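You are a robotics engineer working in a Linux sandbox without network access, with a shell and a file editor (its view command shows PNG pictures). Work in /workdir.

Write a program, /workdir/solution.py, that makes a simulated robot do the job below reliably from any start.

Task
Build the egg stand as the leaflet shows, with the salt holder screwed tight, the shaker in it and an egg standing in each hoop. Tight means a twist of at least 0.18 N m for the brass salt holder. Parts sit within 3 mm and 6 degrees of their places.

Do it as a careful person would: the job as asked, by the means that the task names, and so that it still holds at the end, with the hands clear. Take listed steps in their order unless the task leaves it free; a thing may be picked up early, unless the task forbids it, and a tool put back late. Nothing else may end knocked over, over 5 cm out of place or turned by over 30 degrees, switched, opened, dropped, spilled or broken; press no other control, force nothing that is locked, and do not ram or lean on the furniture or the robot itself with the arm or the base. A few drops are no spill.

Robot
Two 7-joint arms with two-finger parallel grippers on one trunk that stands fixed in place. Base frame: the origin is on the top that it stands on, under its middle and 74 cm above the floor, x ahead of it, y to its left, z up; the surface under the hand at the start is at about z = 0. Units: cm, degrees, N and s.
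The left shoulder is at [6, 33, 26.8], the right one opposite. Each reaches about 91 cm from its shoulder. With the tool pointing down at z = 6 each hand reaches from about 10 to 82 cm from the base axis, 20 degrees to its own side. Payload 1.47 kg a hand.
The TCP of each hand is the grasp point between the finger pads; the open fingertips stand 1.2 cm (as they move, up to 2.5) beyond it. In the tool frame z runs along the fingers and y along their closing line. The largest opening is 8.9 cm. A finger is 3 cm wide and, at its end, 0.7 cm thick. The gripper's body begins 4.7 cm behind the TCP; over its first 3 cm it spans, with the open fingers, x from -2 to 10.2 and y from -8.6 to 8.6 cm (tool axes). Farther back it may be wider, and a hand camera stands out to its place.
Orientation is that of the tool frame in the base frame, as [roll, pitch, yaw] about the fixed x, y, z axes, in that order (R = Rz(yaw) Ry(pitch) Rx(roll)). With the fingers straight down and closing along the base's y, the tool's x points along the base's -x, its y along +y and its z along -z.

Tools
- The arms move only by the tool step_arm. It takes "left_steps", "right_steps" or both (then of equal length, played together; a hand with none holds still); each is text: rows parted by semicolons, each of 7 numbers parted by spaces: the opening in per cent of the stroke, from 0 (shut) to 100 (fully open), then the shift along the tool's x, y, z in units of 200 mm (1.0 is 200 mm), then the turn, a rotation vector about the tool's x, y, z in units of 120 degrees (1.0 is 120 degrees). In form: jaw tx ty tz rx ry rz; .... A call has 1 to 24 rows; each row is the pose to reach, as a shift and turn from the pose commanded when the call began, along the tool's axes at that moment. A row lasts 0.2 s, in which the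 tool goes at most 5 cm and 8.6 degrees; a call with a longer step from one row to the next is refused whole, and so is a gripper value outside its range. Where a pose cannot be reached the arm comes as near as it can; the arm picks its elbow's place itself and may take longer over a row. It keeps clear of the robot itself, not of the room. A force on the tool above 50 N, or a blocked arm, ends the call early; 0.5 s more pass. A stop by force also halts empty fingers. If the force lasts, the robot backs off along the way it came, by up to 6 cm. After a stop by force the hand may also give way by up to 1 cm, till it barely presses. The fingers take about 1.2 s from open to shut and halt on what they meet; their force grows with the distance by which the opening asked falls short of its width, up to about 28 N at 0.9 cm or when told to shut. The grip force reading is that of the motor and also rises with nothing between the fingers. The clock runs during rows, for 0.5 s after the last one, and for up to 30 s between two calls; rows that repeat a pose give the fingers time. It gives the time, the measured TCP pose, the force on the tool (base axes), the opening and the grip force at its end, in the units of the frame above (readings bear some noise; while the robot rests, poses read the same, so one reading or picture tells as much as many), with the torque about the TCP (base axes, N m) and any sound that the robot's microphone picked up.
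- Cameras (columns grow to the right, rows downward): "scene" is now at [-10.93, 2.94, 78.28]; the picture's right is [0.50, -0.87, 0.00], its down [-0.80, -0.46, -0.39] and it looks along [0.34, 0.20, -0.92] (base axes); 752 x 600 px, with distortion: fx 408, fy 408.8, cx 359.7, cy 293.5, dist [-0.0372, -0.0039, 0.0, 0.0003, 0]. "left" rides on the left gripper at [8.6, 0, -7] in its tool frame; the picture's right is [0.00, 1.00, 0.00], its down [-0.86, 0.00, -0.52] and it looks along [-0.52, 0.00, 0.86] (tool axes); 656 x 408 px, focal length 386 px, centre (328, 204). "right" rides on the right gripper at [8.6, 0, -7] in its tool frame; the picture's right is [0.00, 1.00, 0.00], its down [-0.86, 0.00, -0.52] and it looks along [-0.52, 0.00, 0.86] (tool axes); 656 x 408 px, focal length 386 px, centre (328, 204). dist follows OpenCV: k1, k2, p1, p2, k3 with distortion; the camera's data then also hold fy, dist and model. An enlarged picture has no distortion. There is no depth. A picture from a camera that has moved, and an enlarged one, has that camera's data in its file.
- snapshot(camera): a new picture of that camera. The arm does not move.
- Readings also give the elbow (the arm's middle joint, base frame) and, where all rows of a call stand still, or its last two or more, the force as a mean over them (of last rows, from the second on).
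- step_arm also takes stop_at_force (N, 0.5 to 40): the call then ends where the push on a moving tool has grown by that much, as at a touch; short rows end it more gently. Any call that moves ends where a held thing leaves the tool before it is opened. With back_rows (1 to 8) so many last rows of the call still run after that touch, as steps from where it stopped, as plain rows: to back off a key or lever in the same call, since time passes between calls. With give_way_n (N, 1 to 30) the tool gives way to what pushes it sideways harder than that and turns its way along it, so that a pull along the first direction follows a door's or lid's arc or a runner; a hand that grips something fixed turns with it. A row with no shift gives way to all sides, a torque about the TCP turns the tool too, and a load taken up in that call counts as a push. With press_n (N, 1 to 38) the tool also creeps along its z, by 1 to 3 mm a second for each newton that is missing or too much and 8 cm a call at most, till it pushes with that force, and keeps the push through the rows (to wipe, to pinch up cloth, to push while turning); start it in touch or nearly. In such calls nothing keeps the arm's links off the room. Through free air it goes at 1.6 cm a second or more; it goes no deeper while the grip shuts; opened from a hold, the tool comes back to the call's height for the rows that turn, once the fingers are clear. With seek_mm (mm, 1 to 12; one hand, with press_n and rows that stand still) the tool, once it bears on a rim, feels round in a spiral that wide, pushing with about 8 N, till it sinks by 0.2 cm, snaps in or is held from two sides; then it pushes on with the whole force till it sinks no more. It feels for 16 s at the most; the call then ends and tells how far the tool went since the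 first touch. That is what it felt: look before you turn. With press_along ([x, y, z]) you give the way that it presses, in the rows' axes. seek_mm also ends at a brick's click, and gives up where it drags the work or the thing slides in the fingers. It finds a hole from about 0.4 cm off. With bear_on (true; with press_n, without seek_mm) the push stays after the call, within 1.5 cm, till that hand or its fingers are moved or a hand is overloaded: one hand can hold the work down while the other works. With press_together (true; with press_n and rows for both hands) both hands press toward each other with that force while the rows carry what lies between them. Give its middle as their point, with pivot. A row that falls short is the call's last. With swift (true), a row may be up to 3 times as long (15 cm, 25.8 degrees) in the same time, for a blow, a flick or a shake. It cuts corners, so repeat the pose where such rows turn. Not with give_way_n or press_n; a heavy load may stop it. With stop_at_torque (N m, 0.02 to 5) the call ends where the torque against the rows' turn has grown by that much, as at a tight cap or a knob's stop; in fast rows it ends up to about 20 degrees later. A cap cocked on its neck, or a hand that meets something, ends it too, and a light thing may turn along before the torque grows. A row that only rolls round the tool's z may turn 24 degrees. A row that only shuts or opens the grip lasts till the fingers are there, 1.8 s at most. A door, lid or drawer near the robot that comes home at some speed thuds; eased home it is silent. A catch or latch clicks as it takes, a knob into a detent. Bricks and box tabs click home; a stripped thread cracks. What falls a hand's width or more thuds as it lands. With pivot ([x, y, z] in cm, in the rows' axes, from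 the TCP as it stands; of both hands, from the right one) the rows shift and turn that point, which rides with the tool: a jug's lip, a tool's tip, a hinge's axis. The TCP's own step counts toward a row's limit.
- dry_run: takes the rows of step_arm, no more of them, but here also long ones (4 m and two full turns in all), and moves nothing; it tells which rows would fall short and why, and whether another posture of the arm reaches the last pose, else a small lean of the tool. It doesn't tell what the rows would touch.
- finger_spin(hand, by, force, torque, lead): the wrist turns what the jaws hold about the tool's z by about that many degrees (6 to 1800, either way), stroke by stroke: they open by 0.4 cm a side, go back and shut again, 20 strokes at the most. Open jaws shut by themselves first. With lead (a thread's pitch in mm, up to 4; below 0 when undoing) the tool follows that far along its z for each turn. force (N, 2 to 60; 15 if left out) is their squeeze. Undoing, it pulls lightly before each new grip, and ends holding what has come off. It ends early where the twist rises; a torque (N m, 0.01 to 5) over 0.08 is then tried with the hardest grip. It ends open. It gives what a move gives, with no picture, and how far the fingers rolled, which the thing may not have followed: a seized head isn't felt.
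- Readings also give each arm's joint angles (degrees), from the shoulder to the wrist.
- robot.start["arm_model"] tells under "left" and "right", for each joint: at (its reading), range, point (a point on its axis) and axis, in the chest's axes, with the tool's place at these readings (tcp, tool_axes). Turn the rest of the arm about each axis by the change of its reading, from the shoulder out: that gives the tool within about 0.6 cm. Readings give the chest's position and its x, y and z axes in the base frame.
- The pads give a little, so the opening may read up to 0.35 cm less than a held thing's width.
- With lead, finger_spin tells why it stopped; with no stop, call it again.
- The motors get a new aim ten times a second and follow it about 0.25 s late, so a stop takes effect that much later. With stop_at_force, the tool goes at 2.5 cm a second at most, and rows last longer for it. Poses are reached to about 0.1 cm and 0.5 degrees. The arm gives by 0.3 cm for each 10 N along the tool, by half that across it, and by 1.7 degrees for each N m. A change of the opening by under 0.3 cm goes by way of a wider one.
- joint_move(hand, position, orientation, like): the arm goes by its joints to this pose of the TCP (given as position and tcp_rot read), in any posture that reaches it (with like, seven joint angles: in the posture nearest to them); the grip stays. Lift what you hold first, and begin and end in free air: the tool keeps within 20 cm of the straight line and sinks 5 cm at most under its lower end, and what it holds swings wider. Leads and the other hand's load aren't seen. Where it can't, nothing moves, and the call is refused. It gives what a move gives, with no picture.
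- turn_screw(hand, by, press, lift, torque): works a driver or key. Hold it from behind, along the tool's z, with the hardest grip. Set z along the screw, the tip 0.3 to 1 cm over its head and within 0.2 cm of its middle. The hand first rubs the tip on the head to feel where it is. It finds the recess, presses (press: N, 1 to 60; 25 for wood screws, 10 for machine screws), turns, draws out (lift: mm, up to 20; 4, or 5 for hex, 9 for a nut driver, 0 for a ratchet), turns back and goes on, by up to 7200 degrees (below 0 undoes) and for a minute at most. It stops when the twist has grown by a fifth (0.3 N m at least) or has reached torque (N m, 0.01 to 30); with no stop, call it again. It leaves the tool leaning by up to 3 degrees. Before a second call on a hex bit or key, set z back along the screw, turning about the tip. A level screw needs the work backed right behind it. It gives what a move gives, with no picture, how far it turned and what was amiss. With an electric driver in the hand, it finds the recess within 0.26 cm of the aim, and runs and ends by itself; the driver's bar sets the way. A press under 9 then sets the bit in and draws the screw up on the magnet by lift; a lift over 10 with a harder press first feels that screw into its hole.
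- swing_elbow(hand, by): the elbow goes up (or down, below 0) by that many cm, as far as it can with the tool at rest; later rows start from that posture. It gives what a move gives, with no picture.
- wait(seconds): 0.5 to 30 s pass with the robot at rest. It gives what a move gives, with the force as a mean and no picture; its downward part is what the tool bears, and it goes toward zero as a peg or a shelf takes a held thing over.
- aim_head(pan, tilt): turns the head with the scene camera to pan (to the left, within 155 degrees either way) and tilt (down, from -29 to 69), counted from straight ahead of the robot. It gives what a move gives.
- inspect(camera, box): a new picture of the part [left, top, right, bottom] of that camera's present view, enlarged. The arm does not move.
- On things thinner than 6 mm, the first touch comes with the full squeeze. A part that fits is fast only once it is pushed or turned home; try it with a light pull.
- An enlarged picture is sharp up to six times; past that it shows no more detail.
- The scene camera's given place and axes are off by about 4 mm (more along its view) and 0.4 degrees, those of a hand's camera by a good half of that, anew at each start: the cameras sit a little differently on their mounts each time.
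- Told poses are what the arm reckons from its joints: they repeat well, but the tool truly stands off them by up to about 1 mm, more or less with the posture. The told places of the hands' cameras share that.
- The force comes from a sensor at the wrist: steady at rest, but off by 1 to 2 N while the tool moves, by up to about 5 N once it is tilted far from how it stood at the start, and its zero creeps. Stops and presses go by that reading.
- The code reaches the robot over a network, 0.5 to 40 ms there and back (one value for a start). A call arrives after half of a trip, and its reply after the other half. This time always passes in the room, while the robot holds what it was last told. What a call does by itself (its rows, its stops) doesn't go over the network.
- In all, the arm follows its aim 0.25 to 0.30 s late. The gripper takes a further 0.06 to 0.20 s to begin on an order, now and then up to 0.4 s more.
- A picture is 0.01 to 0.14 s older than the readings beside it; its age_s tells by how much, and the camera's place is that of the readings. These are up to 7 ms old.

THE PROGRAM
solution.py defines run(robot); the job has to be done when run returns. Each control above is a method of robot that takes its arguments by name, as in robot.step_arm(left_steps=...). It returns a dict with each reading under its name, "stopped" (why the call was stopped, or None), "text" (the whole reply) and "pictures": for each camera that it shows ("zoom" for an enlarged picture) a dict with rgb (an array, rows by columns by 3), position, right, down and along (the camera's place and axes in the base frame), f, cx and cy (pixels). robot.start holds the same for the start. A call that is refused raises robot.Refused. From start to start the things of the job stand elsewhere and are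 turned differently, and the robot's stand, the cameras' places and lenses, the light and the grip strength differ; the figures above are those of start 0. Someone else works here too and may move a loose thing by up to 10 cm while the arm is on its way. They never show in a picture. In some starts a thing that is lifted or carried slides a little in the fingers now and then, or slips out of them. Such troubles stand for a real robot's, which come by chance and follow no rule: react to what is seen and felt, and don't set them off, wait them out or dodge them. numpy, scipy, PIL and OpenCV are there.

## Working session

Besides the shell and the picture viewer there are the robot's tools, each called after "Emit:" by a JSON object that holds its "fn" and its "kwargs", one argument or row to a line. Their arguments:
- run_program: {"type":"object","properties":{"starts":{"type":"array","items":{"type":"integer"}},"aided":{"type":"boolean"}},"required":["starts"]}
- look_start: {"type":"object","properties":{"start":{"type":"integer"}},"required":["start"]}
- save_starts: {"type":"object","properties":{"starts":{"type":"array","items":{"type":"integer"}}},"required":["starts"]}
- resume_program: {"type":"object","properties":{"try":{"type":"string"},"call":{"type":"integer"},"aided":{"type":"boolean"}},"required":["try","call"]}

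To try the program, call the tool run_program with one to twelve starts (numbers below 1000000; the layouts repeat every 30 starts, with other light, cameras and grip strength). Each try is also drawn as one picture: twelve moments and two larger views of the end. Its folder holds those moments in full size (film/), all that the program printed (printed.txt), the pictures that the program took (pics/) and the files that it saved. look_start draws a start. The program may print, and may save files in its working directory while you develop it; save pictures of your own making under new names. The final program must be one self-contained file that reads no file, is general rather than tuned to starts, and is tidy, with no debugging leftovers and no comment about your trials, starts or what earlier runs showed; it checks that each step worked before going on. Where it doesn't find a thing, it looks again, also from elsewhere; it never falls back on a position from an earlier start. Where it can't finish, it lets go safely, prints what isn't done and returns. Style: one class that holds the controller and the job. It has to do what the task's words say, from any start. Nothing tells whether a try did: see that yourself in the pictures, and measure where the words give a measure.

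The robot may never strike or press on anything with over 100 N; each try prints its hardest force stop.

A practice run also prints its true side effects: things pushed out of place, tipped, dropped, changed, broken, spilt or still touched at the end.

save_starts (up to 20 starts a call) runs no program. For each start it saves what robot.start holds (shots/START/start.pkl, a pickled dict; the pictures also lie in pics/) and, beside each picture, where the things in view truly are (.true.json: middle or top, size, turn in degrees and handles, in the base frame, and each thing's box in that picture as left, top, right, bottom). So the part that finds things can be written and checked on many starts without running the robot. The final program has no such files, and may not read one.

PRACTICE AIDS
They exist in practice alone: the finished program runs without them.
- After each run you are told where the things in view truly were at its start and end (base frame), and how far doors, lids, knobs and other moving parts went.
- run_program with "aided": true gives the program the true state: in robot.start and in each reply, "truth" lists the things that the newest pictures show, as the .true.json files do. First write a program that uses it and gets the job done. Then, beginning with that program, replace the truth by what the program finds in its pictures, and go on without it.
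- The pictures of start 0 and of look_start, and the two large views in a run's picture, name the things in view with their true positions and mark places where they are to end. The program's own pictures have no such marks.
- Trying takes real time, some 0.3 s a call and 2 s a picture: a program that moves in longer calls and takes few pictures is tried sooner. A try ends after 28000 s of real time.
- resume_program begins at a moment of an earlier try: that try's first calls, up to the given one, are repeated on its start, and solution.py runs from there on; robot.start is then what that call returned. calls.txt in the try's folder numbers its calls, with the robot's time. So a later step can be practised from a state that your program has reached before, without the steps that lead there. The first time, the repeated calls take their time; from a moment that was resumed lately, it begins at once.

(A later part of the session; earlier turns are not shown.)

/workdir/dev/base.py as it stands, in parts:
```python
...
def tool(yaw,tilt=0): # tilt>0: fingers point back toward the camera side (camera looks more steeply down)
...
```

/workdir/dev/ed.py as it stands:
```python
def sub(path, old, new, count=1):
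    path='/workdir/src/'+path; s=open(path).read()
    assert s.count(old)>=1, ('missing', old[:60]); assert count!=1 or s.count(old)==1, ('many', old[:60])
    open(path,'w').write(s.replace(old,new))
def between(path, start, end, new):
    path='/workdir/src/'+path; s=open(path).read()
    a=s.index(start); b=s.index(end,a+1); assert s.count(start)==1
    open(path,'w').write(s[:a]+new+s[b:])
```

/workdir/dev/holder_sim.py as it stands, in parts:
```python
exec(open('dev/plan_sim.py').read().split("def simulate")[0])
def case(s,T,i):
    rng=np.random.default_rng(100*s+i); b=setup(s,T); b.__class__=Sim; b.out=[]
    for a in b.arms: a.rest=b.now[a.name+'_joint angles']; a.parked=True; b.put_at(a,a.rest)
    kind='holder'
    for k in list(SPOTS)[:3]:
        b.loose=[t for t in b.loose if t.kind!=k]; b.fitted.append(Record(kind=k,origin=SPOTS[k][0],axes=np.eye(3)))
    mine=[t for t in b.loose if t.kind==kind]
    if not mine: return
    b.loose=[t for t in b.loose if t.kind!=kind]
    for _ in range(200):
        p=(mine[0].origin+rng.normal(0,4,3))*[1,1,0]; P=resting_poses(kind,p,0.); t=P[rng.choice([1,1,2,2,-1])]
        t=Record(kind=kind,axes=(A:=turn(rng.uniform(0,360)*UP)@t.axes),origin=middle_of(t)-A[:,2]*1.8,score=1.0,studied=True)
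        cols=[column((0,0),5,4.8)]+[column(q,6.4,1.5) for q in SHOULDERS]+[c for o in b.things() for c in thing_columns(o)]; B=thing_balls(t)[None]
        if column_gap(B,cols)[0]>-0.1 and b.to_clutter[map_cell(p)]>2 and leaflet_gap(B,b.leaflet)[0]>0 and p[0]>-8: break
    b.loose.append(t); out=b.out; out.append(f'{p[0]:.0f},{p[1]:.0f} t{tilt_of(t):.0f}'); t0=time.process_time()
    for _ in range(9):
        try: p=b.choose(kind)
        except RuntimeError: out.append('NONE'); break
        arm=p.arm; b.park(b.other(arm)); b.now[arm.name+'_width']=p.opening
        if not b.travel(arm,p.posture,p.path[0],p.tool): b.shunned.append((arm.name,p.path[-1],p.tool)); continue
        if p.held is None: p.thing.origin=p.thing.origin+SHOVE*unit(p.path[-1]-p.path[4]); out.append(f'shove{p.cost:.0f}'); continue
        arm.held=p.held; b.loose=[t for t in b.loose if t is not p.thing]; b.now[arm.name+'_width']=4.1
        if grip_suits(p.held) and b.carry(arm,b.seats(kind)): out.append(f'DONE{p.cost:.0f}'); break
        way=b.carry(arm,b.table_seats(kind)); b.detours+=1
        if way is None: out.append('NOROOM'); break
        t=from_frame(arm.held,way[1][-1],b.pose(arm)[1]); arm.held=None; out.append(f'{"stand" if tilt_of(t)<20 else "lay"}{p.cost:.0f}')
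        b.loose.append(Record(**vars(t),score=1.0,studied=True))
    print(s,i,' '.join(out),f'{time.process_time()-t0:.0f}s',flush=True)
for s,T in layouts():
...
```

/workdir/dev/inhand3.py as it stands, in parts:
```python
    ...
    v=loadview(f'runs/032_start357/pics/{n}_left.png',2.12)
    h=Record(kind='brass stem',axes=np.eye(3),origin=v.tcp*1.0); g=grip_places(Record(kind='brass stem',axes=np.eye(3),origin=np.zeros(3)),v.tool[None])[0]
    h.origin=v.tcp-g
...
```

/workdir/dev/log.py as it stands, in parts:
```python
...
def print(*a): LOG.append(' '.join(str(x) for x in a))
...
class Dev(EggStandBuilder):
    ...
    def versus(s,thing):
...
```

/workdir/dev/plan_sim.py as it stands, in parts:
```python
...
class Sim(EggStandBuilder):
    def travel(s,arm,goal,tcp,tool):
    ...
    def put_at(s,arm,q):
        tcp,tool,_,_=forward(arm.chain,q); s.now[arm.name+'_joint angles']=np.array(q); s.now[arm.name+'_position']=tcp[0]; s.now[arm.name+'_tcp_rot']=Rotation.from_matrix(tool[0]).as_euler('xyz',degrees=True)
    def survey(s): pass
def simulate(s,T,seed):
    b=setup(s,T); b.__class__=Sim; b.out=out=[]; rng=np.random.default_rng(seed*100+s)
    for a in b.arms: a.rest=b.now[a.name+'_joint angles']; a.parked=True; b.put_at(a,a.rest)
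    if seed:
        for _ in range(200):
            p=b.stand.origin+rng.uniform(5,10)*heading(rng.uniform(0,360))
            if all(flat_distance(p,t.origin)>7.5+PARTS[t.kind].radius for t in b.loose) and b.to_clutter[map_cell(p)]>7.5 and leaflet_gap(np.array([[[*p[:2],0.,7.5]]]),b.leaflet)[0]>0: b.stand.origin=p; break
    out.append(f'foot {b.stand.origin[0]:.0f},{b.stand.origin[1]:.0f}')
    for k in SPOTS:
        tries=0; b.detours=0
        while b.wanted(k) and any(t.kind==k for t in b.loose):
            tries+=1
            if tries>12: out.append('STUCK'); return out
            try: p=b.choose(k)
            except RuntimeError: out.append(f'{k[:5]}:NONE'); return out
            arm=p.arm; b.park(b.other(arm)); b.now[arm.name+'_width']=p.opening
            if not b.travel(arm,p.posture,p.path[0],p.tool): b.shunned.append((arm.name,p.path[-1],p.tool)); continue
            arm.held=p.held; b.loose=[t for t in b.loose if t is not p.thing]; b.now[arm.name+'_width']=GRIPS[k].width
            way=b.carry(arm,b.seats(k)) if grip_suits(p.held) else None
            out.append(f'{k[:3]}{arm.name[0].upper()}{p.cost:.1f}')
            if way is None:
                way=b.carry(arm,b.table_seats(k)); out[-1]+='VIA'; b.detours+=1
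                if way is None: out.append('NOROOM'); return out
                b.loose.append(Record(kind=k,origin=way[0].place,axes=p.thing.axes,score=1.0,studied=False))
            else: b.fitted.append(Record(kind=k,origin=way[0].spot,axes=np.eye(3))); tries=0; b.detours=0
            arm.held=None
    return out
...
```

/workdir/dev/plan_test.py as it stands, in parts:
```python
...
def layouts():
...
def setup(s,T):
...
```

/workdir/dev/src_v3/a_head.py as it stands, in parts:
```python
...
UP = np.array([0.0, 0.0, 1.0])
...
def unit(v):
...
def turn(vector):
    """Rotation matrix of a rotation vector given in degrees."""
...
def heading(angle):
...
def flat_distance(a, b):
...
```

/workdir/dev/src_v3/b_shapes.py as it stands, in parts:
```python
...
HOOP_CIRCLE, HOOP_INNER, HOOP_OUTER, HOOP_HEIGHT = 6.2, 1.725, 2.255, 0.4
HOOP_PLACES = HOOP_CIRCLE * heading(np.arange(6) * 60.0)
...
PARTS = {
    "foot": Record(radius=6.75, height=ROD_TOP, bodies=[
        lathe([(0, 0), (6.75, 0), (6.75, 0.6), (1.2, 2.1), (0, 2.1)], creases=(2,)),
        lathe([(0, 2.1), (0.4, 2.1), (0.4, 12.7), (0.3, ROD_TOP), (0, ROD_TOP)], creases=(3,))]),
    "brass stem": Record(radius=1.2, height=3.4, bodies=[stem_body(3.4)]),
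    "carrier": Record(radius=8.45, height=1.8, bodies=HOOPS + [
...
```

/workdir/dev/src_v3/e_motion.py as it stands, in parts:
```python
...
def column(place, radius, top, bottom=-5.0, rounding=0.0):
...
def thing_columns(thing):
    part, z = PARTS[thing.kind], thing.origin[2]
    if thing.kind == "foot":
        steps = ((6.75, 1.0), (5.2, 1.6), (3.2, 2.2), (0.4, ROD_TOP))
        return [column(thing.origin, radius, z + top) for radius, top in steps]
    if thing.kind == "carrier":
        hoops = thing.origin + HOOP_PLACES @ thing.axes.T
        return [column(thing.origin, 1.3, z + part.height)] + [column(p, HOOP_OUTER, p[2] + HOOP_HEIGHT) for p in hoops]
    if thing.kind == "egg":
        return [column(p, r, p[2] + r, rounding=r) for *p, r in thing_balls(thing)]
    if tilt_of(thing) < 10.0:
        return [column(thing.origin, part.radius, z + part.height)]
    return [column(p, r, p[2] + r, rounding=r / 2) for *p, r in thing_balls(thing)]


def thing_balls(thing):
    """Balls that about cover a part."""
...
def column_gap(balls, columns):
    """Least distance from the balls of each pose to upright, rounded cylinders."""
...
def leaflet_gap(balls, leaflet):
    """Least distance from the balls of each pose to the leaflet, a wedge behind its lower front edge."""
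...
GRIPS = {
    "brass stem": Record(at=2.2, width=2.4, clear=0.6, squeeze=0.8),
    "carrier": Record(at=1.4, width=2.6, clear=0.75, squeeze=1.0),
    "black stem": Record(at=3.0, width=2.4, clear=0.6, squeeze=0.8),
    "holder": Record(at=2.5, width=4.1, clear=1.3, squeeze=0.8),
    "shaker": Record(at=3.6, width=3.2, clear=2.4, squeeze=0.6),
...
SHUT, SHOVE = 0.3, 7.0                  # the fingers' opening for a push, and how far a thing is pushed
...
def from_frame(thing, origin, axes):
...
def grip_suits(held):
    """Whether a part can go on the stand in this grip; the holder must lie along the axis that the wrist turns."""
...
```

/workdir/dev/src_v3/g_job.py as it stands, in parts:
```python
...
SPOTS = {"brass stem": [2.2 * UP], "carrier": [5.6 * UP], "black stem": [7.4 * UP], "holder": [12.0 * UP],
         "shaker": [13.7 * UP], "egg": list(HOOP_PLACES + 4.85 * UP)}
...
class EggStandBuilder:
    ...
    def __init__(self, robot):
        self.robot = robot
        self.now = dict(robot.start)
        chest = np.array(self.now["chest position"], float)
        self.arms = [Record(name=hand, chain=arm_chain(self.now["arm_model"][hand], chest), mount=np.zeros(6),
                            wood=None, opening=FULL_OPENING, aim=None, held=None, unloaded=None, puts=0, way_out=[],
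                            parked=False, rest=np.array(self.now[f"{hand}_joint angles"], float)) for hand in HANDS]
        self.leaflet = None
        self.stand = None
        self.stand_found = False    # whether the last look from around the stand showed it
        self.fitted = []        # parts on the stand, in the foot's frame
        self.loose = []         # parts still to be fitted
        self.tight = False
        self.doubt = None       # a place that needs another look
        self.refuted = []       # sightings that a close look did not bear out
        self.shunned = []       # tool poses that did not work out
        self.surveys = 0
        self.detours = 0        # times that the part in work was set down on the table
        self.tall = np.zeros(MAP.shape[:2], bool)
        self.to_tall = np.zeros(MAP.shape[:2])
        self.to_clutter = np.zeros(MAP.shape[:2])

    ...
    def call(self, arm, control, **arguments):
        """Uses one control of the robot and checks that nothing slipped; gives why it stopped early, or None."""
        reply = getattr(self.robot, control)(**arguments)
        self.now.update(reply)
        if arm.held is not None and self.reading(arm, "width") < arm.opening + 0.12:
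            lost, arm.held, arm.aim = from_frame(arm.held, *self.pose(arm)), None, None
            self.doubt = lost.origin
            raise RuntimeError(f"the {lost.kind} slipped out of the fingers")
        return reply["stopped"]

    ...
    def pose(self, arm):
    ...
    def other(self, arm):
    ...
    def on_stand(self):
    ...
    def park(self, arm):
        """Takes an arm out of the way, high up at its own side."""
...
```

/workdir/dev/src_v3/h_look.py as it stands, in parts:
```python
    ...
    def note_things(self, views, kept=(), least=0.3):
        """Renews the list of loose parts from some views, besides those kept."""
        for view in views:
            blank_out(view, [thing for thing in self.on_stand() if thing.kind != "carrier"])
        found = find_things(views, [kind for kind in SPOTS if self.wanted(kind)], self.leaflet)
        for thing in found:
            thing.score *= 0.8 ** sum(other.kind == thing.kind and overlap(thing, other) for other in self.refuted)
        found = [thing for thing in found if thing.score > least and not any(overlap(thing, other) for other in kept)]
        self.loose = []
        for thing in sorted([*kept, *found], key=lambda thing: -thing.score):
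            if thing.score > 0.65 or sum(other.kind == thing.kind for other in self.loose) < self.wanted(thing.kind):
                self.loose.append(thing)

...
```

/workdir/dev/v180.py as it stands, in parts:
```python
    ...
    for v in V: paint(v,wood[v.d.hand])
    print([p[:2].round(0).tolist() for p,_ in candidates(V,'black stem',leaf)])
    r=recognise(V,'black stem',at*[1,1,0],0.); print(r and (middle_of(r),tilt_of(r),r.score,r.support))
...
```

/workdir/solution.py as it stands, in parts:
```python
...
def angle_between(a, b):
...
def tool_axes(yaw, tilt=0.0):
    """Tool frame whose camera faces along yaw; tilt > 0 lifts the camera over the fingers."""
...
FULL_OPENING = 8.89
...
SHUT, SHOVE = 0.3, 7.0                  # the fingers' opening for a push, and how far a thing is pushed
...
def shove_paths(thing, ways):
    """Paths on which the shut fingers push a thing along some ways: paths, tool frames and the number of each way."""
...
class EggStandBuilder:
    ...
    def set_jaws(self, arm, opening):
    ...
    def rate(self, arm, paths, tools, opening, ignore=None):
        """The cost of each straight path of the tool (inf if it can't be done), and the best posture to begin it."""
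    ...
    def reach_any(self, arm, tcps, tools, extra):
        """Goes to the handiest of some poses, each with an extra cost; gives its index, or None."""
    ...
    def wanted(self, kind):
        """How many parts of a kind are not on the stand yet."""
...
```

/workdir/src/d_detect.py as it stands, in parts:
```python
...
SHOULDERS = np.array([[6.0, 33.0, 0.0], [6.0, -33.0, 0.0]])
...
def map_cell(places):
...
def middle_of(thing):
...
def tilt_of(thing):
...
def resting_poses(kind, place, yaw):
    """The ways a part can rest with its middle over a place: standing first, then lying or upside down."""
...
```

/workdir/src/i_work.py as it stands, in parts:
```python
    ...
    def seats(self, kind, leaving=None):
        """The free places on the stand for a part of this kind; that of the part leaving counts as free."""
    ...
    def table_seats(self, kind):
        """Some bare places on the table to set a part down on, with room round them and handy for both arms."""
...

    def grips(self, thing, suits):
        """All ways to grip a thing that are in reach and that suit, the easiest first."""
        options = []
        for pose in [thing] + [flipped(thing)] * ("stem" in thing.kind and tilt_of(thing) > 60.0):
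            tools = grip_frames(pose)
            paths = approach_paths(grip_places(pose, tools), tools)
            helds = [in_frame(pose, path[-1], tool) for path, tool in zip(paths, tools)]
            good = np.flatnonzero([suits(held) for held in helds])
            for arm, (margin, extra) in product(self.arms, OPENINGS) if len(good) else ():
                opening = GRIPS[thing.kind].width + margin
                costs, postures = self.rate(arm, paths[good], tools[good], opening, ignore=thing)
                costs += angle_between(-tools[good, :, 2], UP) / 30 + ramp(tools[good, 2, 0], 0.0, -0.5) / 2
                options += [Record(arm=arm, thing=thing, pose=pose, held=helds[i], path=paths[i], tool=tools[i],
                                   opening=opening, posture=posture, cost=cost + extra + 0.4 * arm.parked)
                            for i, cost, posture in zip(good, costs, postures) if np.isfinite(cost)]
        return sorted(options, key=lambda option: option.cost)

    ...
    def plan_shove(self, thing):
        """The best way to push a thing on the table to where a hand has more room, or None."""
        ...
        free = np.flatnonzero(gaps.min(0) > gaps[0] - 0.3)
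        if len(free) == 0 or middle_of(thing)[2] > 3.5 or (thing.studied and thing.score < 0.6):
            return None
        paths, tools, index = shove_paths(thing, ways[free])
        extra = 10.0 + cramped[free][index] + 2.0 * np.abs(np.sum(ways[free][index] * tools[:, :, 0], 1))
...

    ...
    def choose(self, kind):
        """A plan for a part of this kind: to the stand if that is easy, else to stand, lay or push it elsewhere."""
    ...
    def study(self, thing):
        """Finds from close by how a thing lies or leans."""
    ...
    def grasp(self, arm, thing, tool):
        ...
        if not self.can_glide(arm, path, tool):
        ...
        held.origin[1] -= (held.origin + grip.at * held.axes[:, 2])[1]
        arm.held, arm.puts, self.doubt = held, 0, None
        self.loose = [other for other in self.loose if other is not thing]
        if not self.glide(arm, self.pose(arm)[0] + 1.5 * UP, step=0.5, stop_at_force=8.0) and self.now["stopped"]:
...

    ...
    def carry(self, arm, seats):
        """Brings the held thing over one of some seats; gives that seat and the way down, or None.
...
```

```bash
cd /workdir && cat > dev/drop_sim.py <<'EOF'
exec(open('dev/plan_sim.py').read().split("def simulate")[0])
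def case(s,T,i,where):
    rng=np.random.default_rng(1000*s+i+len(where)*37); b=setup(s,T); b.__class__=Sim; b.out=[]
    for a in b.arms: a.rest=b.now[a.name+'_joint angles']; a.parked=True; b.put_at(a,a.rest)
    kind=str(rng.choice(['brass stem','black stem','holder','shaker','egg','egg','egg']))
    for k in list(SPOTS)[:list(SPOTS).index(kind)]:
        b.loose=[t for t in b.loose if t.kind!=k]; b.fitted.append(Record(kind=k,origin=SPOTS[k][0],axes=np.eye(3)))
    if kind=='egg':
        for j in rng.permutation(6)[:rng.integers(6)]: b.fitted.append(Record(kind='egg',origin=SPOTS['egg'][j],axes=np.eye(3)))
    b.loose=[t for t in b.loose if t.kind!=kind]
    for _ in range(300):
        c,r={'foot':(b.stand.origin,6.75-(kind=='egg')*0.6),'mast':(np.zeros(3),5.0),'base':(SHOULDERS[rng.integers(2)],6.4)}[where]
        a=rng.uniform(0,360); way=a+90+rng.normal(0,20)+180*rng.integers(2)
        p=c*[1,1,0]+heading(a)*(r+PARTS[kind].radius+0.1+(PARTS[kind].height/2-0.8*PARTS[kind].radius*(kind=='egg'))*abs(np.cos(np.radians(way-a))))
        t=resting_poses(kind,p,0.)[1]; A=turn(way*UP)@t.axes
        t=Record(kind=kind,axes=A,origin=middle_of(t)-A[:,2]*PARTS[kind].height/2,score=1.0,studied=True)
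        cols=[c for o in b.loose for c in thing_columns(o)] or [column((99,99),1,1)]; B=thing_balls(t)[None]
        if column_gap(B,cols)[0]>-0.1 and b.to_clutter[map_cell(p)]>2 and leaflet_gap(B,b.leaflet)[0]>0 and p[0]>(2 if where=='mast' else 6) and abs(p[1]-b.stand.origin[1])<50: break
    b.loose.append(t); out=b.out; out.append(f'{where} {kind} {p[0]:.0f},{p[1]:.0f} a{a:.0f}'); t0=time.process_time()
    for _ in range(9):
        try: p=b.choose(kind)
        except RuntimeError: out.append('NONE'); break
        arm=p.arm; b.park(b.other(arm)); b.now[arm.name+'_width']=p.opening
        if not b.travel(arm,p.posture,p.path[0],p.tool): b.shunned.append((arm.name,p.path[-1],p.tool)); continue
        if p.held is None: p.thing.origin=p.thing.origin+SHOVE*unit(p.path[-1]-p.path[4]); out.append(f'shove{p.cost:.0f}'); continue
        arm.held=p.held; b.loose=[t for t in b.loose if t is not p.thing]; b.now[arm.name+'_width']=GRIPS[kind].width
        if grip_suits(p.held) and b.carry(arm,b.seats(kind)): out.append(f'DONE{p.cost:.0f}'); break
        way=b.carry(arm,b.table_seats(kind)); b.detours+=1
        if way is None: out.append('NOROOM'); break
        t=from_frame(arm.held,way[1][-1],b.pose(arm)[1]); arm.held=None; out.append(f'{"stand" if tilt_of(t)<20 else "lay"}{p.cost:.0f}')
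        b.loose.append(Record(**vars(t),score=1.0,studied=True))
    print(s,i,' '.join(out),f'{time.process_time()-t0:.0f}s',flush=True)
for s,T in layouts():
    if s%2==int(sys.argv[1]):
        for where in sys.argv[3:]:
            for i in range(int(sys.argv[2])): case(s,T,i,where)
EOF
export OMP_NUM_THREADS=1 OPENBLAS_NUM_THREADS=1
(timeout 500 python3 dev/drop_sim.py 0 1 foot mast base > /tmp/ds0.txt 2>&1 &  timeout 500 python3 dev/drop_sim.py 1 1 foot mast base > /tmp/ds1.txt 2>&1; wait); cat /tmp/ds?.txt > /tmp/ds_a.txt; for w in foot mast base; do echo $w $(grep -c " $w " /tmp/ds_a.txt) $(grep " $w " /tmp/ds_a.txt | grep -c DONE); done; grep -v DONE /tmp/ds_a.txt
```

```text
foot 27 3
mast 25 18
base 25 11
0 0 mast brass stem 6,-1 a347 NONE 2s
2 0 foot holder 26,17 a188 NONE 2s
2 0 base holder 14,38 a32 NONE 2s
4 0 foot black stem 44,21 a24 NONE 2s
6 0 foot shaker 26,28 a174 NONE 4s
6 0 base shaker 14,36 a18 NONE 6s
8 0 foot holder 45,23 a34 NONE 1s
8 0 base holder 14,38 a34 NONE 2s
10 0 foot shaker 49,27 a1 NONE 1s
job:261: UserWarning: Gimbal lock detected. Setting third angle to zero since it is not possible to uniquely determine all angles.
12 0 foot egg 44,-7 a31 NONE 3s
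12 0 base egg 14,-28 a31 NONE 3s
14 0 foot egg 30,3 a208 NONE 3s
16 0 foot black stem 37,13 a97 NONE 1s
16 0 mast black stem 5,5 a47 NONE 4s
16 0 base black stem 12,39 a47 NONE 4s
18 0 foot holder 34,-10 a240 NONE 2s
20 0 foot egg 34,2 a203 NONE 2s
22 0 mast brass stem 6,4 a32 shove16 noway noway noway noway noway noway noway noway noway noway noway noway noway NOROOM 88s
22 0 base brass stem 13,-29 a32 NONE 6s
24 0 foot black stem 30,17 a235 NONE 4s
24 0 base black stem 7,25 a280 NONE 4s
26 0 foot egg 30,4 a182 NONE 4s
1 0 mast brass stem 6,3 a27 NONE 6s
1 0 base brass stem 13,-29 a27 NONE 5s
3 0 foot black stem 41,2 a40 NONE 4s
3 0 mast black stem 5,4 a40 NONE 4s
3 0 base black stem 12,38 a40 NONE 7s
5 0 foot shaker 25,-4 a168 NONE 3s
job:261: UserWarning: Gimbal lock detected. Setting third angle to zero since it is not possible to uniquely determine all angles.
5 0 base shaker 15,34 a4 NONE 5s
7 0 foot egg 24,4 a150 NONE 4s
7 0 base egg 13,-27 a39 NONE 5s
9 0 foot egg 35,8 a315 NONE 1s
9 0 base egg 11,40 a53 NONE 4s
11 0 foot egg 46,1 a330 NONE 2s
11 0 base egg 14,29 a330 NONE 4s
13 0 foot black stem 25,29 a170 NONE 1s
13 0 base black stem 11,40 a54 shove20 NONE 7s
15 0 foot egg 24,-14 a165 NONE 4s
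17 0 foot egg 38,19 a261 NONE 3s
19 0 foot black stem 22,-13 a194 NONE 5s
19 0 mast black stem 6,-4 a325 NONE 2s
21 0 foot egg 43,-24 a275 NONE 3s
23 0 foot black stem 36,21 a95 NONE 4s
23 0 mast black stem 4,-6 a307 shove13 noway noway noway noway noway noway noway noway noway noway NOROOM 72s
25 0 foot egg 41,-5 a355 NONE 3s
```

```bash
cd /workdir && python3 - <<'EOF'
exec(open('dev/ed.py').read())
sub('e_motion.py','''        hoops = thing.origin + HOOP_PLACES @ thing.axes.T
        return [column(thing.origin, 1.3, z + part.height)] + [column(p, HOOP_OUTER, p[2] + HOOP_HEIGHT) for p in hoops]
    if thing.kind == "egg":
        return [column(p, r, p[2] + r, rounding=r) for *p, r in thing_balls(thing)]
''','''        hoops = [column(p, HOOP_OUTER, p[2] + HOOP_HEIGHT, p[2]) for p in thing.origin + HOOP_PLACES @ thing.axes.T]
        return [column(thing.origin, 1.3, z + part.height)] + hoops
    if thing.kind == "egg":
        return [column(p, r, p[2] + r, p[2] - r if z > 3.0 else -5.0, r) for *p, r in thing_balls(thing)]
''')
EOF
export OMP_NUM_THREADS=1 OPENBLAS_NUM_THREADS=1
(timeout 500 python3 dev/drop_sim.py 0 1 foot > /tmp/ds0.txt 2>&1 &  timeout 500 python3 dev/drop_sim.py 1 1 foot > /tmp/ds1.txt 2>&1; wait); cat /tmp/ds?.txt | cut -c1-150
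```

```text
0 0 foot brass stem 15,7 a198 DONE7 1s
2 0 foot holder 26,17 a188 shove15 stand8 DONE2 6s
4 0 foot black stem 44,21 a24 NONE 1s
6 0 foot shaker 26,28 a174 NONE 3s
8 0 foot holder 45,23 a34 NONE 1s
10 0 foot shaker 49,27 a1 NONE 1s
12 0 foot egg 44,-7 a31 shove15 shove15 shove14 DONE4 7s
14 0 foot egg 30,3 a208 shove15 noway DONE4 7s
16 0 foot black stem 37,13 a97 shove15 shove19 shove15 shove19 shove15 shove19 shove15 shove19 shove15 9s
18 0 foot holder 34,-10 a240 NONE 3s
20 0 foot egg 34,2 a203 shove15 DONE4 6s
22 0 foot brass stem 29,-9 a139 DONE8 0s
24 0 foot black stem 30,17 a235 shove14 DONE3 3s
26 0 foot egg 30,4 a182 lay9 DONE5 10s
28 0 foot egg 29,9 a166 shove14 noway DONE9 8s
1 0 foot brass stem 20,15 a185 shove12 DONE4 8s
3 0 foot black stem 41,2 a40 NONE 1s
job:261: UserWarning: Gimbal lock detected. Setting third angle to zero since it is not possible to uniquely determine all angles.
5 0 foot shaker 25,-4 a168 shove14 lay8 DONE2 9s
7 0 foot egg 24,4 a150 shove17 noway noway DONE3 9s
9 0 foot egg 35,8 a315 NONE 2s
11 0 foot egg 46,1 a330 shove20 lay8 DONE3 12s
13 0 foot black stem 25,29 a170 NONE 2s
15 0 foot egg 24,-14 a165 shove17 lay14 DONE4 13s
17 0 foot egg 38,19 a261 shove14 DONE3 5s
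19 0 foot black stem 22,-13 a194 shove17 DONE4 6s
21 0 foot egg 43,-24 a275 shove18 noway DONE4 5s
23 0 foot black stem 36,21 a95 NONE 3s
25 0 foot egg 41,-5 a355 shove16 DONE5 5s
27 0 foot egg 29,-15 a205 shove17 lay8 DONE4 14s
29 0 foot holder 18,-2 a183 NONE 1s
```

```bash
cd /workdir && python3 - <<'EOF'
exec(open('dev/ed.py').read())
sub('e_motion.py','''        hoops = [column(p, HOOP_OUTER, p[2] + HOOP_HEIGHT, p[2]) for p in thing.origin + HOOP_PLACES @ thing.axes.T]
        return [column(thing.origin, 1.3, z + part.height)] + hoops
''','''        hoops = [column(p, HOOP_OUTER, z + HOOP_HEIGHT, z - 0.5) for p in thing.origin + HOOP_PLACES @ thing.axes.T]
        return [column(thing.origin, 1.3, z + part.height)] + hoops
''')
sub('i_work.py','''    def grips(self, thing, suits):
''','''    def lifts_clear(self, thing, paths):
        """Whether a thing on the table keeps clear of the hoops and their eggs, when lifted back along each path."""
        shifts = np.pad(paths[:, :-1] - paths[:, -1:], ((0, 0), (0, 0), (0, 1)))
        balls = np.concatenate([ball + shifts for ball in thing_balls(thing)], 1)
        columns = [c for part in self.on_stand() if middle_of(thing)[2] < 5.0 for c in thing_columns(part)]
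        return column_gap(balls, columns) > -0.3 if len(paths) else np.zeros(0, bool)

    def grips(self, thing, suits):
''')
sub('i_work.py','''            good = np.flatnonzero([suits(held) for held in helds])
''','''            good = np.flatnonzero([suits(held) and clear for held, clear in zip(helds, self.lifts_clear(pose, paths))])
''')
sub('g_job.py','''            lost, arm.held, arm.aim = from_frame(arm.held, *self.pose(arm)), None, None
            self.doubt = lost.origin
            raise RuntimeError(f"the {lost.kind} slipped out of the fingers")
''','''            self.lost, arm.held, arm.aim = from_frame(arm.held, *self.pose(arm)), None, None
            self.doubt = self.lost.origin
            raise RuntimeError(f"the {self.lost.kind} slipped out of the fingers")
''')
sub('g_job.py','''        self.refuted = []       # sightings''','''        self.lost = None        # the part that slipped out of a hand, where it did so
        self.refuted = []       # sightings''')
sub('h_look.py','''        for thing in found:
            thing.score *= 0.8 **''','''        for thing in found:
            if self.lost is not None and self.lost.kind == thing.kind:
                thing.score += 0.15 * (flat_distance(middle_of(thing), self.lost.origin) < 14.0)
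            thing.score *= 0.8 **''')
sub('i_work.py','''        arm.held, arm.puts, self.doubt = held, 0, None
''','''        arm.held, arm.puts, self.doubt, self.lost = held, 0, None, None
''')
EOF
export OMP_NUM_THREADS=1 OPENBLAS_NUM_THREADS=1
(timeout 500 python3 dev/drop_sim.py 0 1 foot > /tmp/ds0.txt 2>&1 &  timeout 500 python3 dev/drop_sim.py 1 1 foot > /tmp/ds1.txt 2>&1; wait); cat /tmp/ds?.txt | grep -c DONE;  cat /tmp/ds?.txt | grep -v DONE | cut -c1-150; cat dev/sabotage.py dev/sabotage2.py
```

```text
18
4 0 foot black stem 44,21 a24 NONE 1s
6 0 foot shaker 26,28 a174 NONE 3s
8 0 foot holder 45,23 a34 NONE 1s
10 0 foot shaker 49,27 a1 NONE 1s
16 0 foot black stem 37,13 a97 shove16 NONE 2s
18 0 foot holder 34,-10 a240 NONE 3s
3 0 foot black stem 41,2 a40 NONE 0s
job:262: UserWarning: Gimbal lock detected. Setting third angle to zero since it is not possible to uniquely determine all angles.
9 0 foot egg 35,8 a315 NONE 1s
11 0 foot egg 46,1 a330 shove20 NONE 3s
13 0 foot black stem 25,29 a170 NONE 2s
23 0 foot black stem 36,21 a95 NONE 3s
29 0 foot holder 18,-2 a183 NONE 1s

_Dev=Dev
class Dev(_Dev):
    drops=0; forced=0; dropped=None; rng=None
    def put(s,arm):
        if s.rng is None: s.rng=np.random.default_rng(int(s.stand.origin[0]*1e4)); s.dropped=set()
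        key=(arm.held.kind,s.wanted(arm.held.kind))
        if key not in s.dropped and arm.held.kind!='carrier' and s.drops<5:
            s.dropped.add(key)
            if s.rng.uniform()<0.6:
                u=s.rng.uniform()
                for _ in range(6):
                    c=s.stand.origin+s.rng.uniform(8,12)*heading(s.rng.uniform(0,360)) if u<0.6 else np.array([6,33*np.sign(s.stand.origin[1]),0])+s.rng.uniform(10,13)*heading(s.rng.uniform(-100,100)) if u<0.8 else s.leaflet.origin+s.leaflet.axes@[-6,s.rng.uniform(-20,20),0]
                    tools=tool_axes(*(a.ravel() for a in np.meshgrid(np.arange(0,360,30.),(0,20,45)))); tools=np.concatenate([tools]*3); z=np.repeat([9.,13.,17.],36)
                    if s.reach_any(arm,c*[1,1,0]+z[:,None]*UP,tools,z/2+2*(angle_between(tools@arm.held.axes[:,2],UP)<20)) is not None:
                        s.drops+=1; s.forced=int(s.rng.uniform()<0.5); print('LOOK DROP',arm.held.kind,s.pose(arm)[0],'forced',s.forced); s.set_jaws(arm,FULL_OPENING)
        super().put(arm)
    def choose(s,kind):
        L=[t for t in s.loose if t.kind==kind and 60<tilt_of(t)<120 and t.studied]
        if s.forced and L:
            s.forced=0; p=s.plan_shove(L[0])
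            if p is not None: return p
        return super().choose(kind)
    def shove(s,arm,thing,path,tool):
        way=unit(path[-1]-path[4])
        print('LOOK SHOVE',s.versus(thing),'to',middle_of(thing)[:2]+SHOVE*way[:2],f'rel {angle_between(way,tool[:,1]):.0f} tilt {np.degrees(np.arcsin(tool[2,0])):.0f} axis {angle_between(way,thing.axes[:,2]):.0f} call {s.robot.n}')
        super().shove(arm,thing,path,tool)
_Dev=Dev
class Dev(_Dev):
    dropped=None; rng=None; drops=0
    def put(s,arm):
        if s.rng is None: s.rng=np.random.default_rng(int(abs(s.stand.origin[0])*1e4)); s.dropped=set()
        kind=arm.held.kind; key=(kind,s.wanted(kind))
        if key not in s.dropped and s.drops<3:
            s.dropped.add(key)
            if s.rng.uniform()<{'brass stem':.55,'carrier':.2,'black stem':.55,'holder':.45,'shaker':.7,'egg':.1}[kind]:
                tcp,tool=s.pose(arm); s.drops+=1
                s.glide(arm,tcp+1.0*UP,tool@turn(np.array([*s.rng.uniform(-9,9,2),0])))
                print('LOOK DROP',kind,s.pose(arm)[0],'stand',s.stand.origin[:2]); s.set_jaws(arm,FULL_OPENING)
        super().put(arm)
    def shove(s,arm,thing,path,tool):
        way=unit(path[-1]-path[4])
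        print('LOOK SHOVE',s.versus(thing),'to',middle_of(thing)[:2]+SHOVE*way[:2],f'call {s.robot.n}')
        super().shove(arm,thing,path,tool)
```

```bash
cd /workdir && python3 - <<'EOF'
exec(open('dev/ed.py').read())
sub('i_work.py','''        if len(free) == 0 or middle_of(thing)[2] > 3.5 or (thing.studied and thing.score < 0.6):
            return None
''','''        doubtful = thing.studied and thing.score < (0.6 if self.lost is None else 0.4)
        if len(free) == 0 or middle_of(thing)[2] > 3.5 or doubtful:
            return None
''')
EOF
cat > dev/sabotage3.py <<'EOF'

_Dev=Dev
class Dev(_Dev):
    drops=0; forced=0; dropped=None; rng=None
    def put(s,arm):
        if s.rng is None: s.rng=np.random.default_rng(int(s.stand.origin[0]*1e4)); s.dropped=set()
        kind=arm.held.kind; key=(kind,s.wanted(kind))
        if key not in s.dropped and kind not in('carrier','brass stem') and s.drops<2:
            s.dropped.add(key)
            if s.rng.uniform()<{'black stem':.2,'holder':.2,'shaker':.35,'egg':.35}[kind]:
                for _ in range(30):
                    c=s.stand.origin+13.5*heading(s.rng.uniform(100,260))
                    if s.to_clutter[map_cell(c)]<5 or any(flat_distance(c,middle_of(t))<7 for t in s.loose): continue
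                    tools=tool_axes(*(a.ravel() for a in np.meshgrid(np.arange(0,360,30.),(-30,45,60)))); tools=np.concatenate([tools]*2); z=np.repeat([6.,8.],36)
                    if s.reach_any(arm,c*[1,1,0]+z[:,None]*UP-tools@middle_of(arm.held)*[1,1,0],tools,z/2+9*(angle_between(tools@arm.held.axes[:,2],UP)<40)) is not None:
                        s.drops+=1; s.forced=1; print('LOOK DROP',kind,s.pose(arm)[0]); s.set_jaws(arm,FULL_OPENING)
        super().put(arm)
    def choose(s,kind):
        L=[t for t in s.loose if t.kind==kind and 50<tilt_of(t)<130 and flat_distance(middle_of(t),s.stand.origin)<19]
        if s.forced and L:
            t=L[0]
            if not t.studied: s.study(t)
            s.forced=0; way=unit((s.stand.origin-middle_of(t))*[1,1,0]); paths,tools,_=shove_paths(t,way[None])
            go=flat_distance(middle_of(t),s.stand.origin)-6.75-PARTS[kind].radius+1.0
            paths[:,5:]=paths[:,4:5]+(paths[:,5:]-paths[:,4:5])*go/(SHOVE+1)
            plans=[Record(arm=arm,thing=t,pose=t,held=None,path=path,tool=tool,opening=SHUT,posture=posture,cost=cost+2*abs(way@tool[:,0])) for arm in s.arms for path,tool,cost,posture in zip(paths,tools,*s.rate(arm,paths,tools,SHUT,ignore=t)) if cost<np.inf]
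            if plans and go>1: print('LOOK FORCED'); return min(plans,key=lambda p:p.cost)
        return super().choose(kind)
    def shove(s,arm,thing,path,tool):
        way=unit(path[-1]-path[4])
        print('LOOK SHOVE',s.versus(thing),f'r {flat_distance(middle_of(thing),s.stand.origin):.1f}','to',middle_of(thing)[:2]+SHOVE*way[:2],f'rel {angle_between(way,tool[:,1]):.0f} tilt {np.degrees(np.arcsin(tool[2,0])):.0f} axis {angle_between(way,thing.axes[:,2]):.0f} call {s.robot.n}')
        super().shove(arm,thing,path,tool)
EOF
cat src/*.py dev/log.py dev/sabotage3.py > solution.py && python3 -c "import solution"
```

```text
(no output)
```

Emit:
{"fn": "run_program", "kwargs": {
  "starts": [200,205,207,209,212,224],
  "aided": true
}}

```text
start 200: the program ran to its end; ended at 1412 s after 753 calls; force stops 0; side effects: none; picture: runs/035_start200/film.png
truly, at the start (base frame, cm): egg stand foot middle [42.2, 5.1, 6.5], turned -8.0 degrees; short brass stem middle [17.2, 2.3, 1.7], turned -31.0 degrees; egg carrier middle [31.9, -17.8, 0.9], turned -74.0 degrees; long black stem middle [28.8, 3.5, 2.3], turned -108.0 degrees; boiled egg middle [11.4, 10.6, 2.9], turned -92.0 degrees; boiled egg middle [7.3, 20.0, 2.9], turned 105.0 degrees; boiled egg middle [34.5, 21.0, 2.9], turned -23.0 degrees; boiled egg middle [41.3, 21.9, 2.9], turned 90.0 degrees; boiled egg middle [21.3, 8.5, 2.9], turned -144.0 degrees; boiled egg middle [47.0, 31.1, 2.9], turned 107.0 degrees; brass salt holder middle [16.0, -10.4, 1.8], turned -54.0 degrees; egg stand leaflet middle [61.2, 9.2, 13.3], turned -91.0 degrees; pulp egg flat middle [32.0, 33.0, 0.9], turned -90.0 degrees
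truly, at the end (base frame, cm): egg stand foot middle [42.2, 5.1, 6.5], turned -9.0 degrees; short brass stem middle [42.1, 5.1, 3.9], turned 38.0 degrees; egg carrier middle [42.2, 5.1, 6.5], turned -60.0 degrees; long black stem middle [42.2, 5.1, 9.7], turned 52.0 degrees; blue salt shaker middle [42.1, 5.1, 16.8], turned 108.0 degrees; boiled egg middle [48.4, 5.0, 7.7], turned -34.0 degrees; boiled egg middle [36.3, 5.1, 7.7], turned -61.0 degrees; boiled egg middle [45.3, -0.3, 7.7], turned 57.0 degrees; boiled egg middle [39.1, 10.5, 7.7], turned 129.0 degrees; boiled egg middle [39.1, -0.2, 7.7], turned 176.0 degrees; boiled egg middle [32.9, 7.5, 2.2], turned 29.0 degrees; brass salt holder middle [42.2, 5.1, 13.8], turned -14.0 degrees; peg board middle [26.0, -68.5, 1.0], turned -90.0 degrees
Setback: the black stem slipped out of the fingers.
Setback: the egg slipped out of the fingers.
Setback: the egg can't be taken where it was seen.
Setback: the egg is not where it was seen.
Setback: the egg can't be taken where it was seen.
Setback: the egg was not to be seen.
Setback: the egg can't be taken where it was seen.
Setback: the egg was not to be seen.
Setback: the egg was not to be seen.
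Setback: the egg was not to be seen.
Setback: the egg is not where it was seen.
Setback: the egg was not to be seen.
Setback: the egg was not to be seen.
Giving up: the egg could not be fitted.
Not fitted: 1 x egg.

start 205: the program ran to its end; ended at 1091 s after 590 calls; force stops 0; side effects: none; picture: runs/035_start205/film.png
truly, at the start (base frame, cm): egg stand foot middle [32.7, -3.9, 6.5], turned -87.0 degrees; short brass stem middle [10.1, -11.8, 1.7], turned -55.0 degrees; egg carrier middle [37.6, -24.1, 0.9], turned -2.0 degrees; long black stem middle [32.4, 11.9, 2.3], turned -97.0 degrees; blue salt shaker middle [12.5, -6.6, 3.2], turned -87.0 degrees; boiled egg middle [13.4, 8.6, 2.9], turned 118.0 degrees; boiled egg middle [42.1, 35.2, 2.9], turned 132.0 degrees; boiled egg middle [47.4, 18.6, 2.9], turned -28.0 degrees; boiled egg middle [14.8, 0.2, 2.9], turned -74.0 degrees; boiled egg middle [6.8, 19.2, 2.9], turned -43.0 degrees; boiled egg middle [43.9, 10.6, 2.9], turned 138.0 degrees; brass salt holder middle [21.6, -8.9, 1.8], turned -177.0 degrees; egg stand leaflet middle [61.9, -3.0, 13.3], turned -90.0 degrees; pulp egg flat middle [32.0, 23.0, 0.9], turned -90.0 degrees
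truly, at the end (base frame, cm): egg stand foot middle [32.7, -3.9, 6.5], turned -87.0 degrees; short brass stem middle [32.7, -3.9, 3.9], turned -22.0 degrees; egg carrier middle [32.8, -3.9, 6.5], turned -22.0 degrees; long black stem middle [32.8, -3.9, 9.7], turned -108.0 degrees; blue salt shaker middle [32.8, -3.9, 16.8], turned -48.0 degrees; boiled egg middle [27.0, -1.5, 7.7], turned -61.0 degrees; boiled egg middle [37.7, -0.1, 7.7], turned 119.0 degrees; boiled egg middle [32.0, 2.3, 7.7], turned -70.0 degrees; boiled egg middle [33.6, -10.0, 7.7], turned -63.0 degrees; boiled egg middle [38.5, -6.2, 7.7], turned 113.0 degrees; boiled egg middle [27.9, -7.6, 7.7], turned 3.0 degrees; brass salt holder middle [32.7, -3.9, 13.8], turned 164.0 degrees; peg board middle [26.0, -78.5, 1.0], turned -90.0 degrees
Setback: the egg slipped out of the fingers.
Setback: the egg slipped out of the fingers.
The egg stand is built.

start 207: the program ran to its end; ended at 956 s after 513 calls; force stops 0; side effects: none; picture: runs/035_start207/film.png
truly, at the start (base frame, cm): egg stand foot middle [36.4, -11.5, 6.5], turned -86.0 degrees; short brass stem middle [38.2, -42.9, 1.7], turned -122.0 degrees; egg carrier middle [37.5, -30.0, 0.9], turned 8.0 degrees; long black stem middle [13.8, -5.7, 2.3], turned 37.0 degrees; blue salt shaker middle [16.2, -15.8, 3.2], turned -140.0 degrees; boiled egg middle [39.7, 0.3, 2.9], turned 17.0 degrees; boiled egg middle [10.9, 5.6, 2.9], turned -31.0 degrees; boiled egg middle [21.9, 1.4, 2.9], turned -154.0 degrees; boiled egg middle [33.4, 28.6, 2.9], turned -83.0 degrees; boiled egg middle [57.6, 16.1, 2.9], turned -150.0 degrees; boiled egg middle [23.3, -10.0, 2.9], turned -89.0 degrees; brass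 salt holder middle [25.6, -50.9, 1.8], turned 13.0 degrees; egg stand leaflet middle [61.1, -13.2, 13.3], turned -91.0 degrees; pulp egg flat middle [32.0, 13.0, 0.9], turned -90.0 degrees
truly, at the end (base frame, cm): egg stand foot middle [36.4, -11.5, 6.5], turned -86.0 degrees; short brass stem middle [36.4, -11.6, 3.9], turned -140.0 degrees; egg carrier middle [36.4, -11.5, 6.5], turned 8.0 degrees; long black stem middle [36.4, -11.5, 9.7], turned 31.0 degrees; blue salt shaker middle [36.4, -11.5, 16.8], turned 61.0 degrees; boiled egg middle [38.7, -5.8, 7.7], turned -41.0 degrees; boiled egg middle [42.6, -10.7, 7.7], turned -95.0 degrees; boiled egg middle [32.6, -6.6, 7.7], turned -134.0 degrees; boiled egg middle [40.2, -16.4, 7.7], turned -152.0 degrees; boiled egg middle [34.1, -17.3, 7.7], turned 30.0 degrees; boiled egg middle [30.3, -12.4, 7.7], turned -37.0 degrees; brass salt holder middle [36.4, -11.5, 13.8], turned 77.0 degrees; peg board middle [26.0, -88.5, 1.0], turned -90.0 degrees; new red seal middle [25.0, -59.0, 0.4], turned -90.0 degrees; worn brown seal middle [33.0, -59.0, 0.4], turned -90.0 degrees
Setback: the shaker slipped out of the fingers.
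Setback: the egg slipped out of the fingers.
The egg stand is built.

start 209: the program ran to its end; ended at 912 s after 430 calls; force stops 0; side effects: none; picture: runs/035_start209/film.png
truly, at the start (base frame, cm): egg stand foot middle [26.8, -1.8, 6.5], turned -91.0 degrees; short brass stem middle [8.8, -14.9, 1.7], turned -145.0 degrees; egg carrier middle [26.7, -24.0, 0.9], turned -63.0 degrees; long black stem middle [8.8, -19.7, 2.3], turned 5.0 degrees; blue salt shaker middle [2.7, -8.6, 3.2], turned 159.0 degrees; boiled egg middle [9.2, 1.4, 2.9], turned -72.0 degrees; boiled egg middle [42.1, 13.9, 2.9], turned -50.0 degrees; boiled egg middle [39.0, 5.9, 2.9], turned 57.0 degrees; boiled egg middle [38.7, -7.8, 2.9], turned -175.0 degrees; boiled egg middle [32.3, 33.9, 2.9], turned -73.0 degrees; boiled egg middle [15.4, -8.0, 2.9], turned -121.0 degrees; egg stand leaflet middle [56.9, -8.0, 13.3], turned -90.0 degrees; pulp egg flat middle [27.0, 18.0, 0.9], turned -90.0 degrees
truly, at the end (base frame, cm): egg stand foot middle [26.7, -1.7, 6.5], turned -91.0 degrees; short brass stem middle [26.7, -1.8, 3.9], turned -157.0 degrees; egg carrier middle [26.7, -1.7, 6.5], turned -44.0 degrees; long black stem middle [26.7, -1.7, 9.7], turned -4.0 degrees; blue salt shaker middle [23.7, -9.6, 1.6], turned -127.0 degrees; boiled egg middle [9.2, 1.4, 2.9], turned -72.0 degrees; boiled egg middle [42.1, 13.9, 2.9], turned -50.0 degrees; boiled egg middle [39.0, 5.9, 2.9], turned 57.0 degrees; boiled egg middle [38.7, -7.8, 2.9], turned -175.0 degrees; boiled egg middle [32.3, 33.9, 2.9], turned -73.0 degrees; boiled egg middle [15.4, -8.0, 2.9], turned -121.0 degrees; brass salt holder middle [26.7, -1.7, 13.8], turned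 44.0 degrees; peg board middle [21.0, -83.5, 1.0], turned -90.0 degrees; new red seal middle [20.0, -54.0, 0.4], turned -90.0 degrees
Setback: the shaker slipped out of the fingers.
Setback: the shaker can't be taken where it was seen.
Setback: the shaker can't be taken where it was seen.
Setback: the shaker can't be taken where it was seen.
Setback: the shaker can't be taken where it was seen.
Setback: the shaker was not to be seen.
Setback: the shaker was not to be seen.
Setback: the shaker is not where it was seen.
Setback: the shaker can't be taken where it was seen.
Setback: the shaker can't be taken where it was seen.
Setback: the shaker can't be taken where it was seen.
Giving up: the shaker could not be fitted.
Not fitted: 1 x shaker, 6 x egg.

start 212: the program ran to its end; ended at 885 s after 490 calls; force stops 0; side effects: none; picture: runs/035_start212/film.png
truly, at the start (base frame, cm): egg stand foot middle [35.0, 18.4, 6.5], turned -78.0 degrees; short brass stem middle [48.0, 6.8, 1.7], turned -31.0 degrees; egg carrier middle [28.5, -2.3, 0.9], turned -87.0 degrees; long black stem middle [18.2, -18.8, 2.3], turned 149.0 degrees; blue salt shaker middle [13.3, 7.3, 3.2], turned 174.0 degrees; boiled egg middle [18.4, 31.8, 2.9], turned -156.0 degrees; boiled egg middle [17.0, 18.0, 2.9], turned 64.0 degrees; boiled egg middle [36.2, 31.6, 2.9], turned 100.0 degrees; boiled egg middle [30.3, 56.8, 2.9], turned -24.0 degrees; boiled egg middle [53.0, 45.2, 2.9], turned -150.0 degrees; brass salt holder middle [27.1, -18.7, 1.8], turned -99.0 degrees; egg stand leaflet middle [61.9, 17.0, 13.3], turned -90.0 degrees; pulp egg flat middle [32.0, 43.0, 0.9], turned -90.0 degrees; yellow scrap tray middle [43.0, -26.0, 1.3], turned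 -90.0 degrees
truly, at the end (base frame, cm): egg stand foot middle [35.0, 18.4, 6.5], turned -78.0 degrees; short brass stem middle [35.0, 18.4, 3.9], turned 34.0 degrees; egg carrier middle [35.0, 18.4, 6.5], turned -53.0 degrees; long black stem middle [35.0, 18.4, 9.7], turned 150.0 degrees; blue salt shaker middle [35.0, 18.5, 16.8], turned -128.0 degrees; boiled egg middle [37.4, 24.1, 7.7], turned -121.0 degrees; boiled egg middle [38.8, 13.5, 7.7], turned -154.0 degrees; boiled egg middle [28.9, 17.5, 7.7], turned 52.0 degrees; boiled egg middle [31.3, 23.3, 7.7], turned 115.0 degrees; boiled egg middle [32.6, 12.7, 7.7], turned -110.0 degrees; boiled egg middle [41.2, 19.2, 7.7], turned 160.0 degrees; brass salt holder middle [35.0, 18.4, 13.8], turned -90.0 degrees; peg board middle [26.0, -58.5, 1.0], turned -90.0 degrees; clear globe middle [23.0, -101.0, 4.6], turned -90.0 degrees
Setback: the shaker slipped out of the fingers.
Setback: the egg slipped out of the fingers.
The egg stand is built.

start 224: the program ran to its end; ended at 1110 s after 598 calls; force stops 0; side effects: none; picture: runs/035_start224/film.png
truly, at the start (base frame, cm): egg stand foot middle [37.7, 7.0, 6.5], turned 19.0 degrees; short brass stem middle [19.7, 19.8, 1.7], turned -92.0 degrees; egg carrier middle [36.6, -16.9, 0.9], turned -78.0 degrees; blue salt shaker middle [34.2, 21.7, 3.2], turned 23.0 degrees; boiled egg middle [21.3, 43.4, 2.9], turned -101.0 degrees; boiled egg middle [40.8, 46.0, 2.9], turned -76.0 degrees; boiled egg middle [35.8, 36.2, 3.5], turned 120.0 degrees; boiled egg middle [30.0, 47.1, 2.9], turned -158.0 degrees; boiled egg middle [25.4, 1.6, 2.9], turned -180.0 degrees; brass salt holder middle [13.3, -15.1, 1.8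], turned 50.0 degrees; egg stand leaflet middle [61.0, 13.0, 13.3], turned -88.0 degrees; pulp egg flat middle [35.8, 32.8, 0.9], turned -89.0 degrees
truly, at the end (base frame, cm): egg stand foot middle [37.7, 7.0, 6.5], turned 18.0 degrees; short brass stem middle [37.8, 7.0, 3.9], turned -97.0 degrees; egg carrier middle [37.7, 7.0, 6.5], turned 67.0 degrees; long black stem middle [37.7, 7.0, 9.7], turned -135.0 degrees; blue salt shaker middle [37.7, 7.0, 16.8], turned -5.0 degrees; boiled egg middle [31.6, 6.3, 7.7], turned -43.0 degrees; boiled egg middle [41.4, 2.0, 7.7], turned 150.0 degrees; boiled egg middle [40.2, 12.7, 7.7], turned -87.0 degrees; boiled egg middle [34.0, 12.0, 7.7], turned 74.0 degrees; boiled egg middle [43.9, 7.7, 7.7], turned -86.0 degrees; boiled egg middle [35.3, 1.3, 7.7], turned 44.0 degrees; brass salt holder middle [37.7, 7.0, 13.8], turned 58.0 degrees; peg board middle [26.0, -68.5, 1.0], turned -90.0 degrees
Setback: the egg slipped out of the fingers.
Setback: the egg slipped out of the fingers.
The egg stand is built.
```

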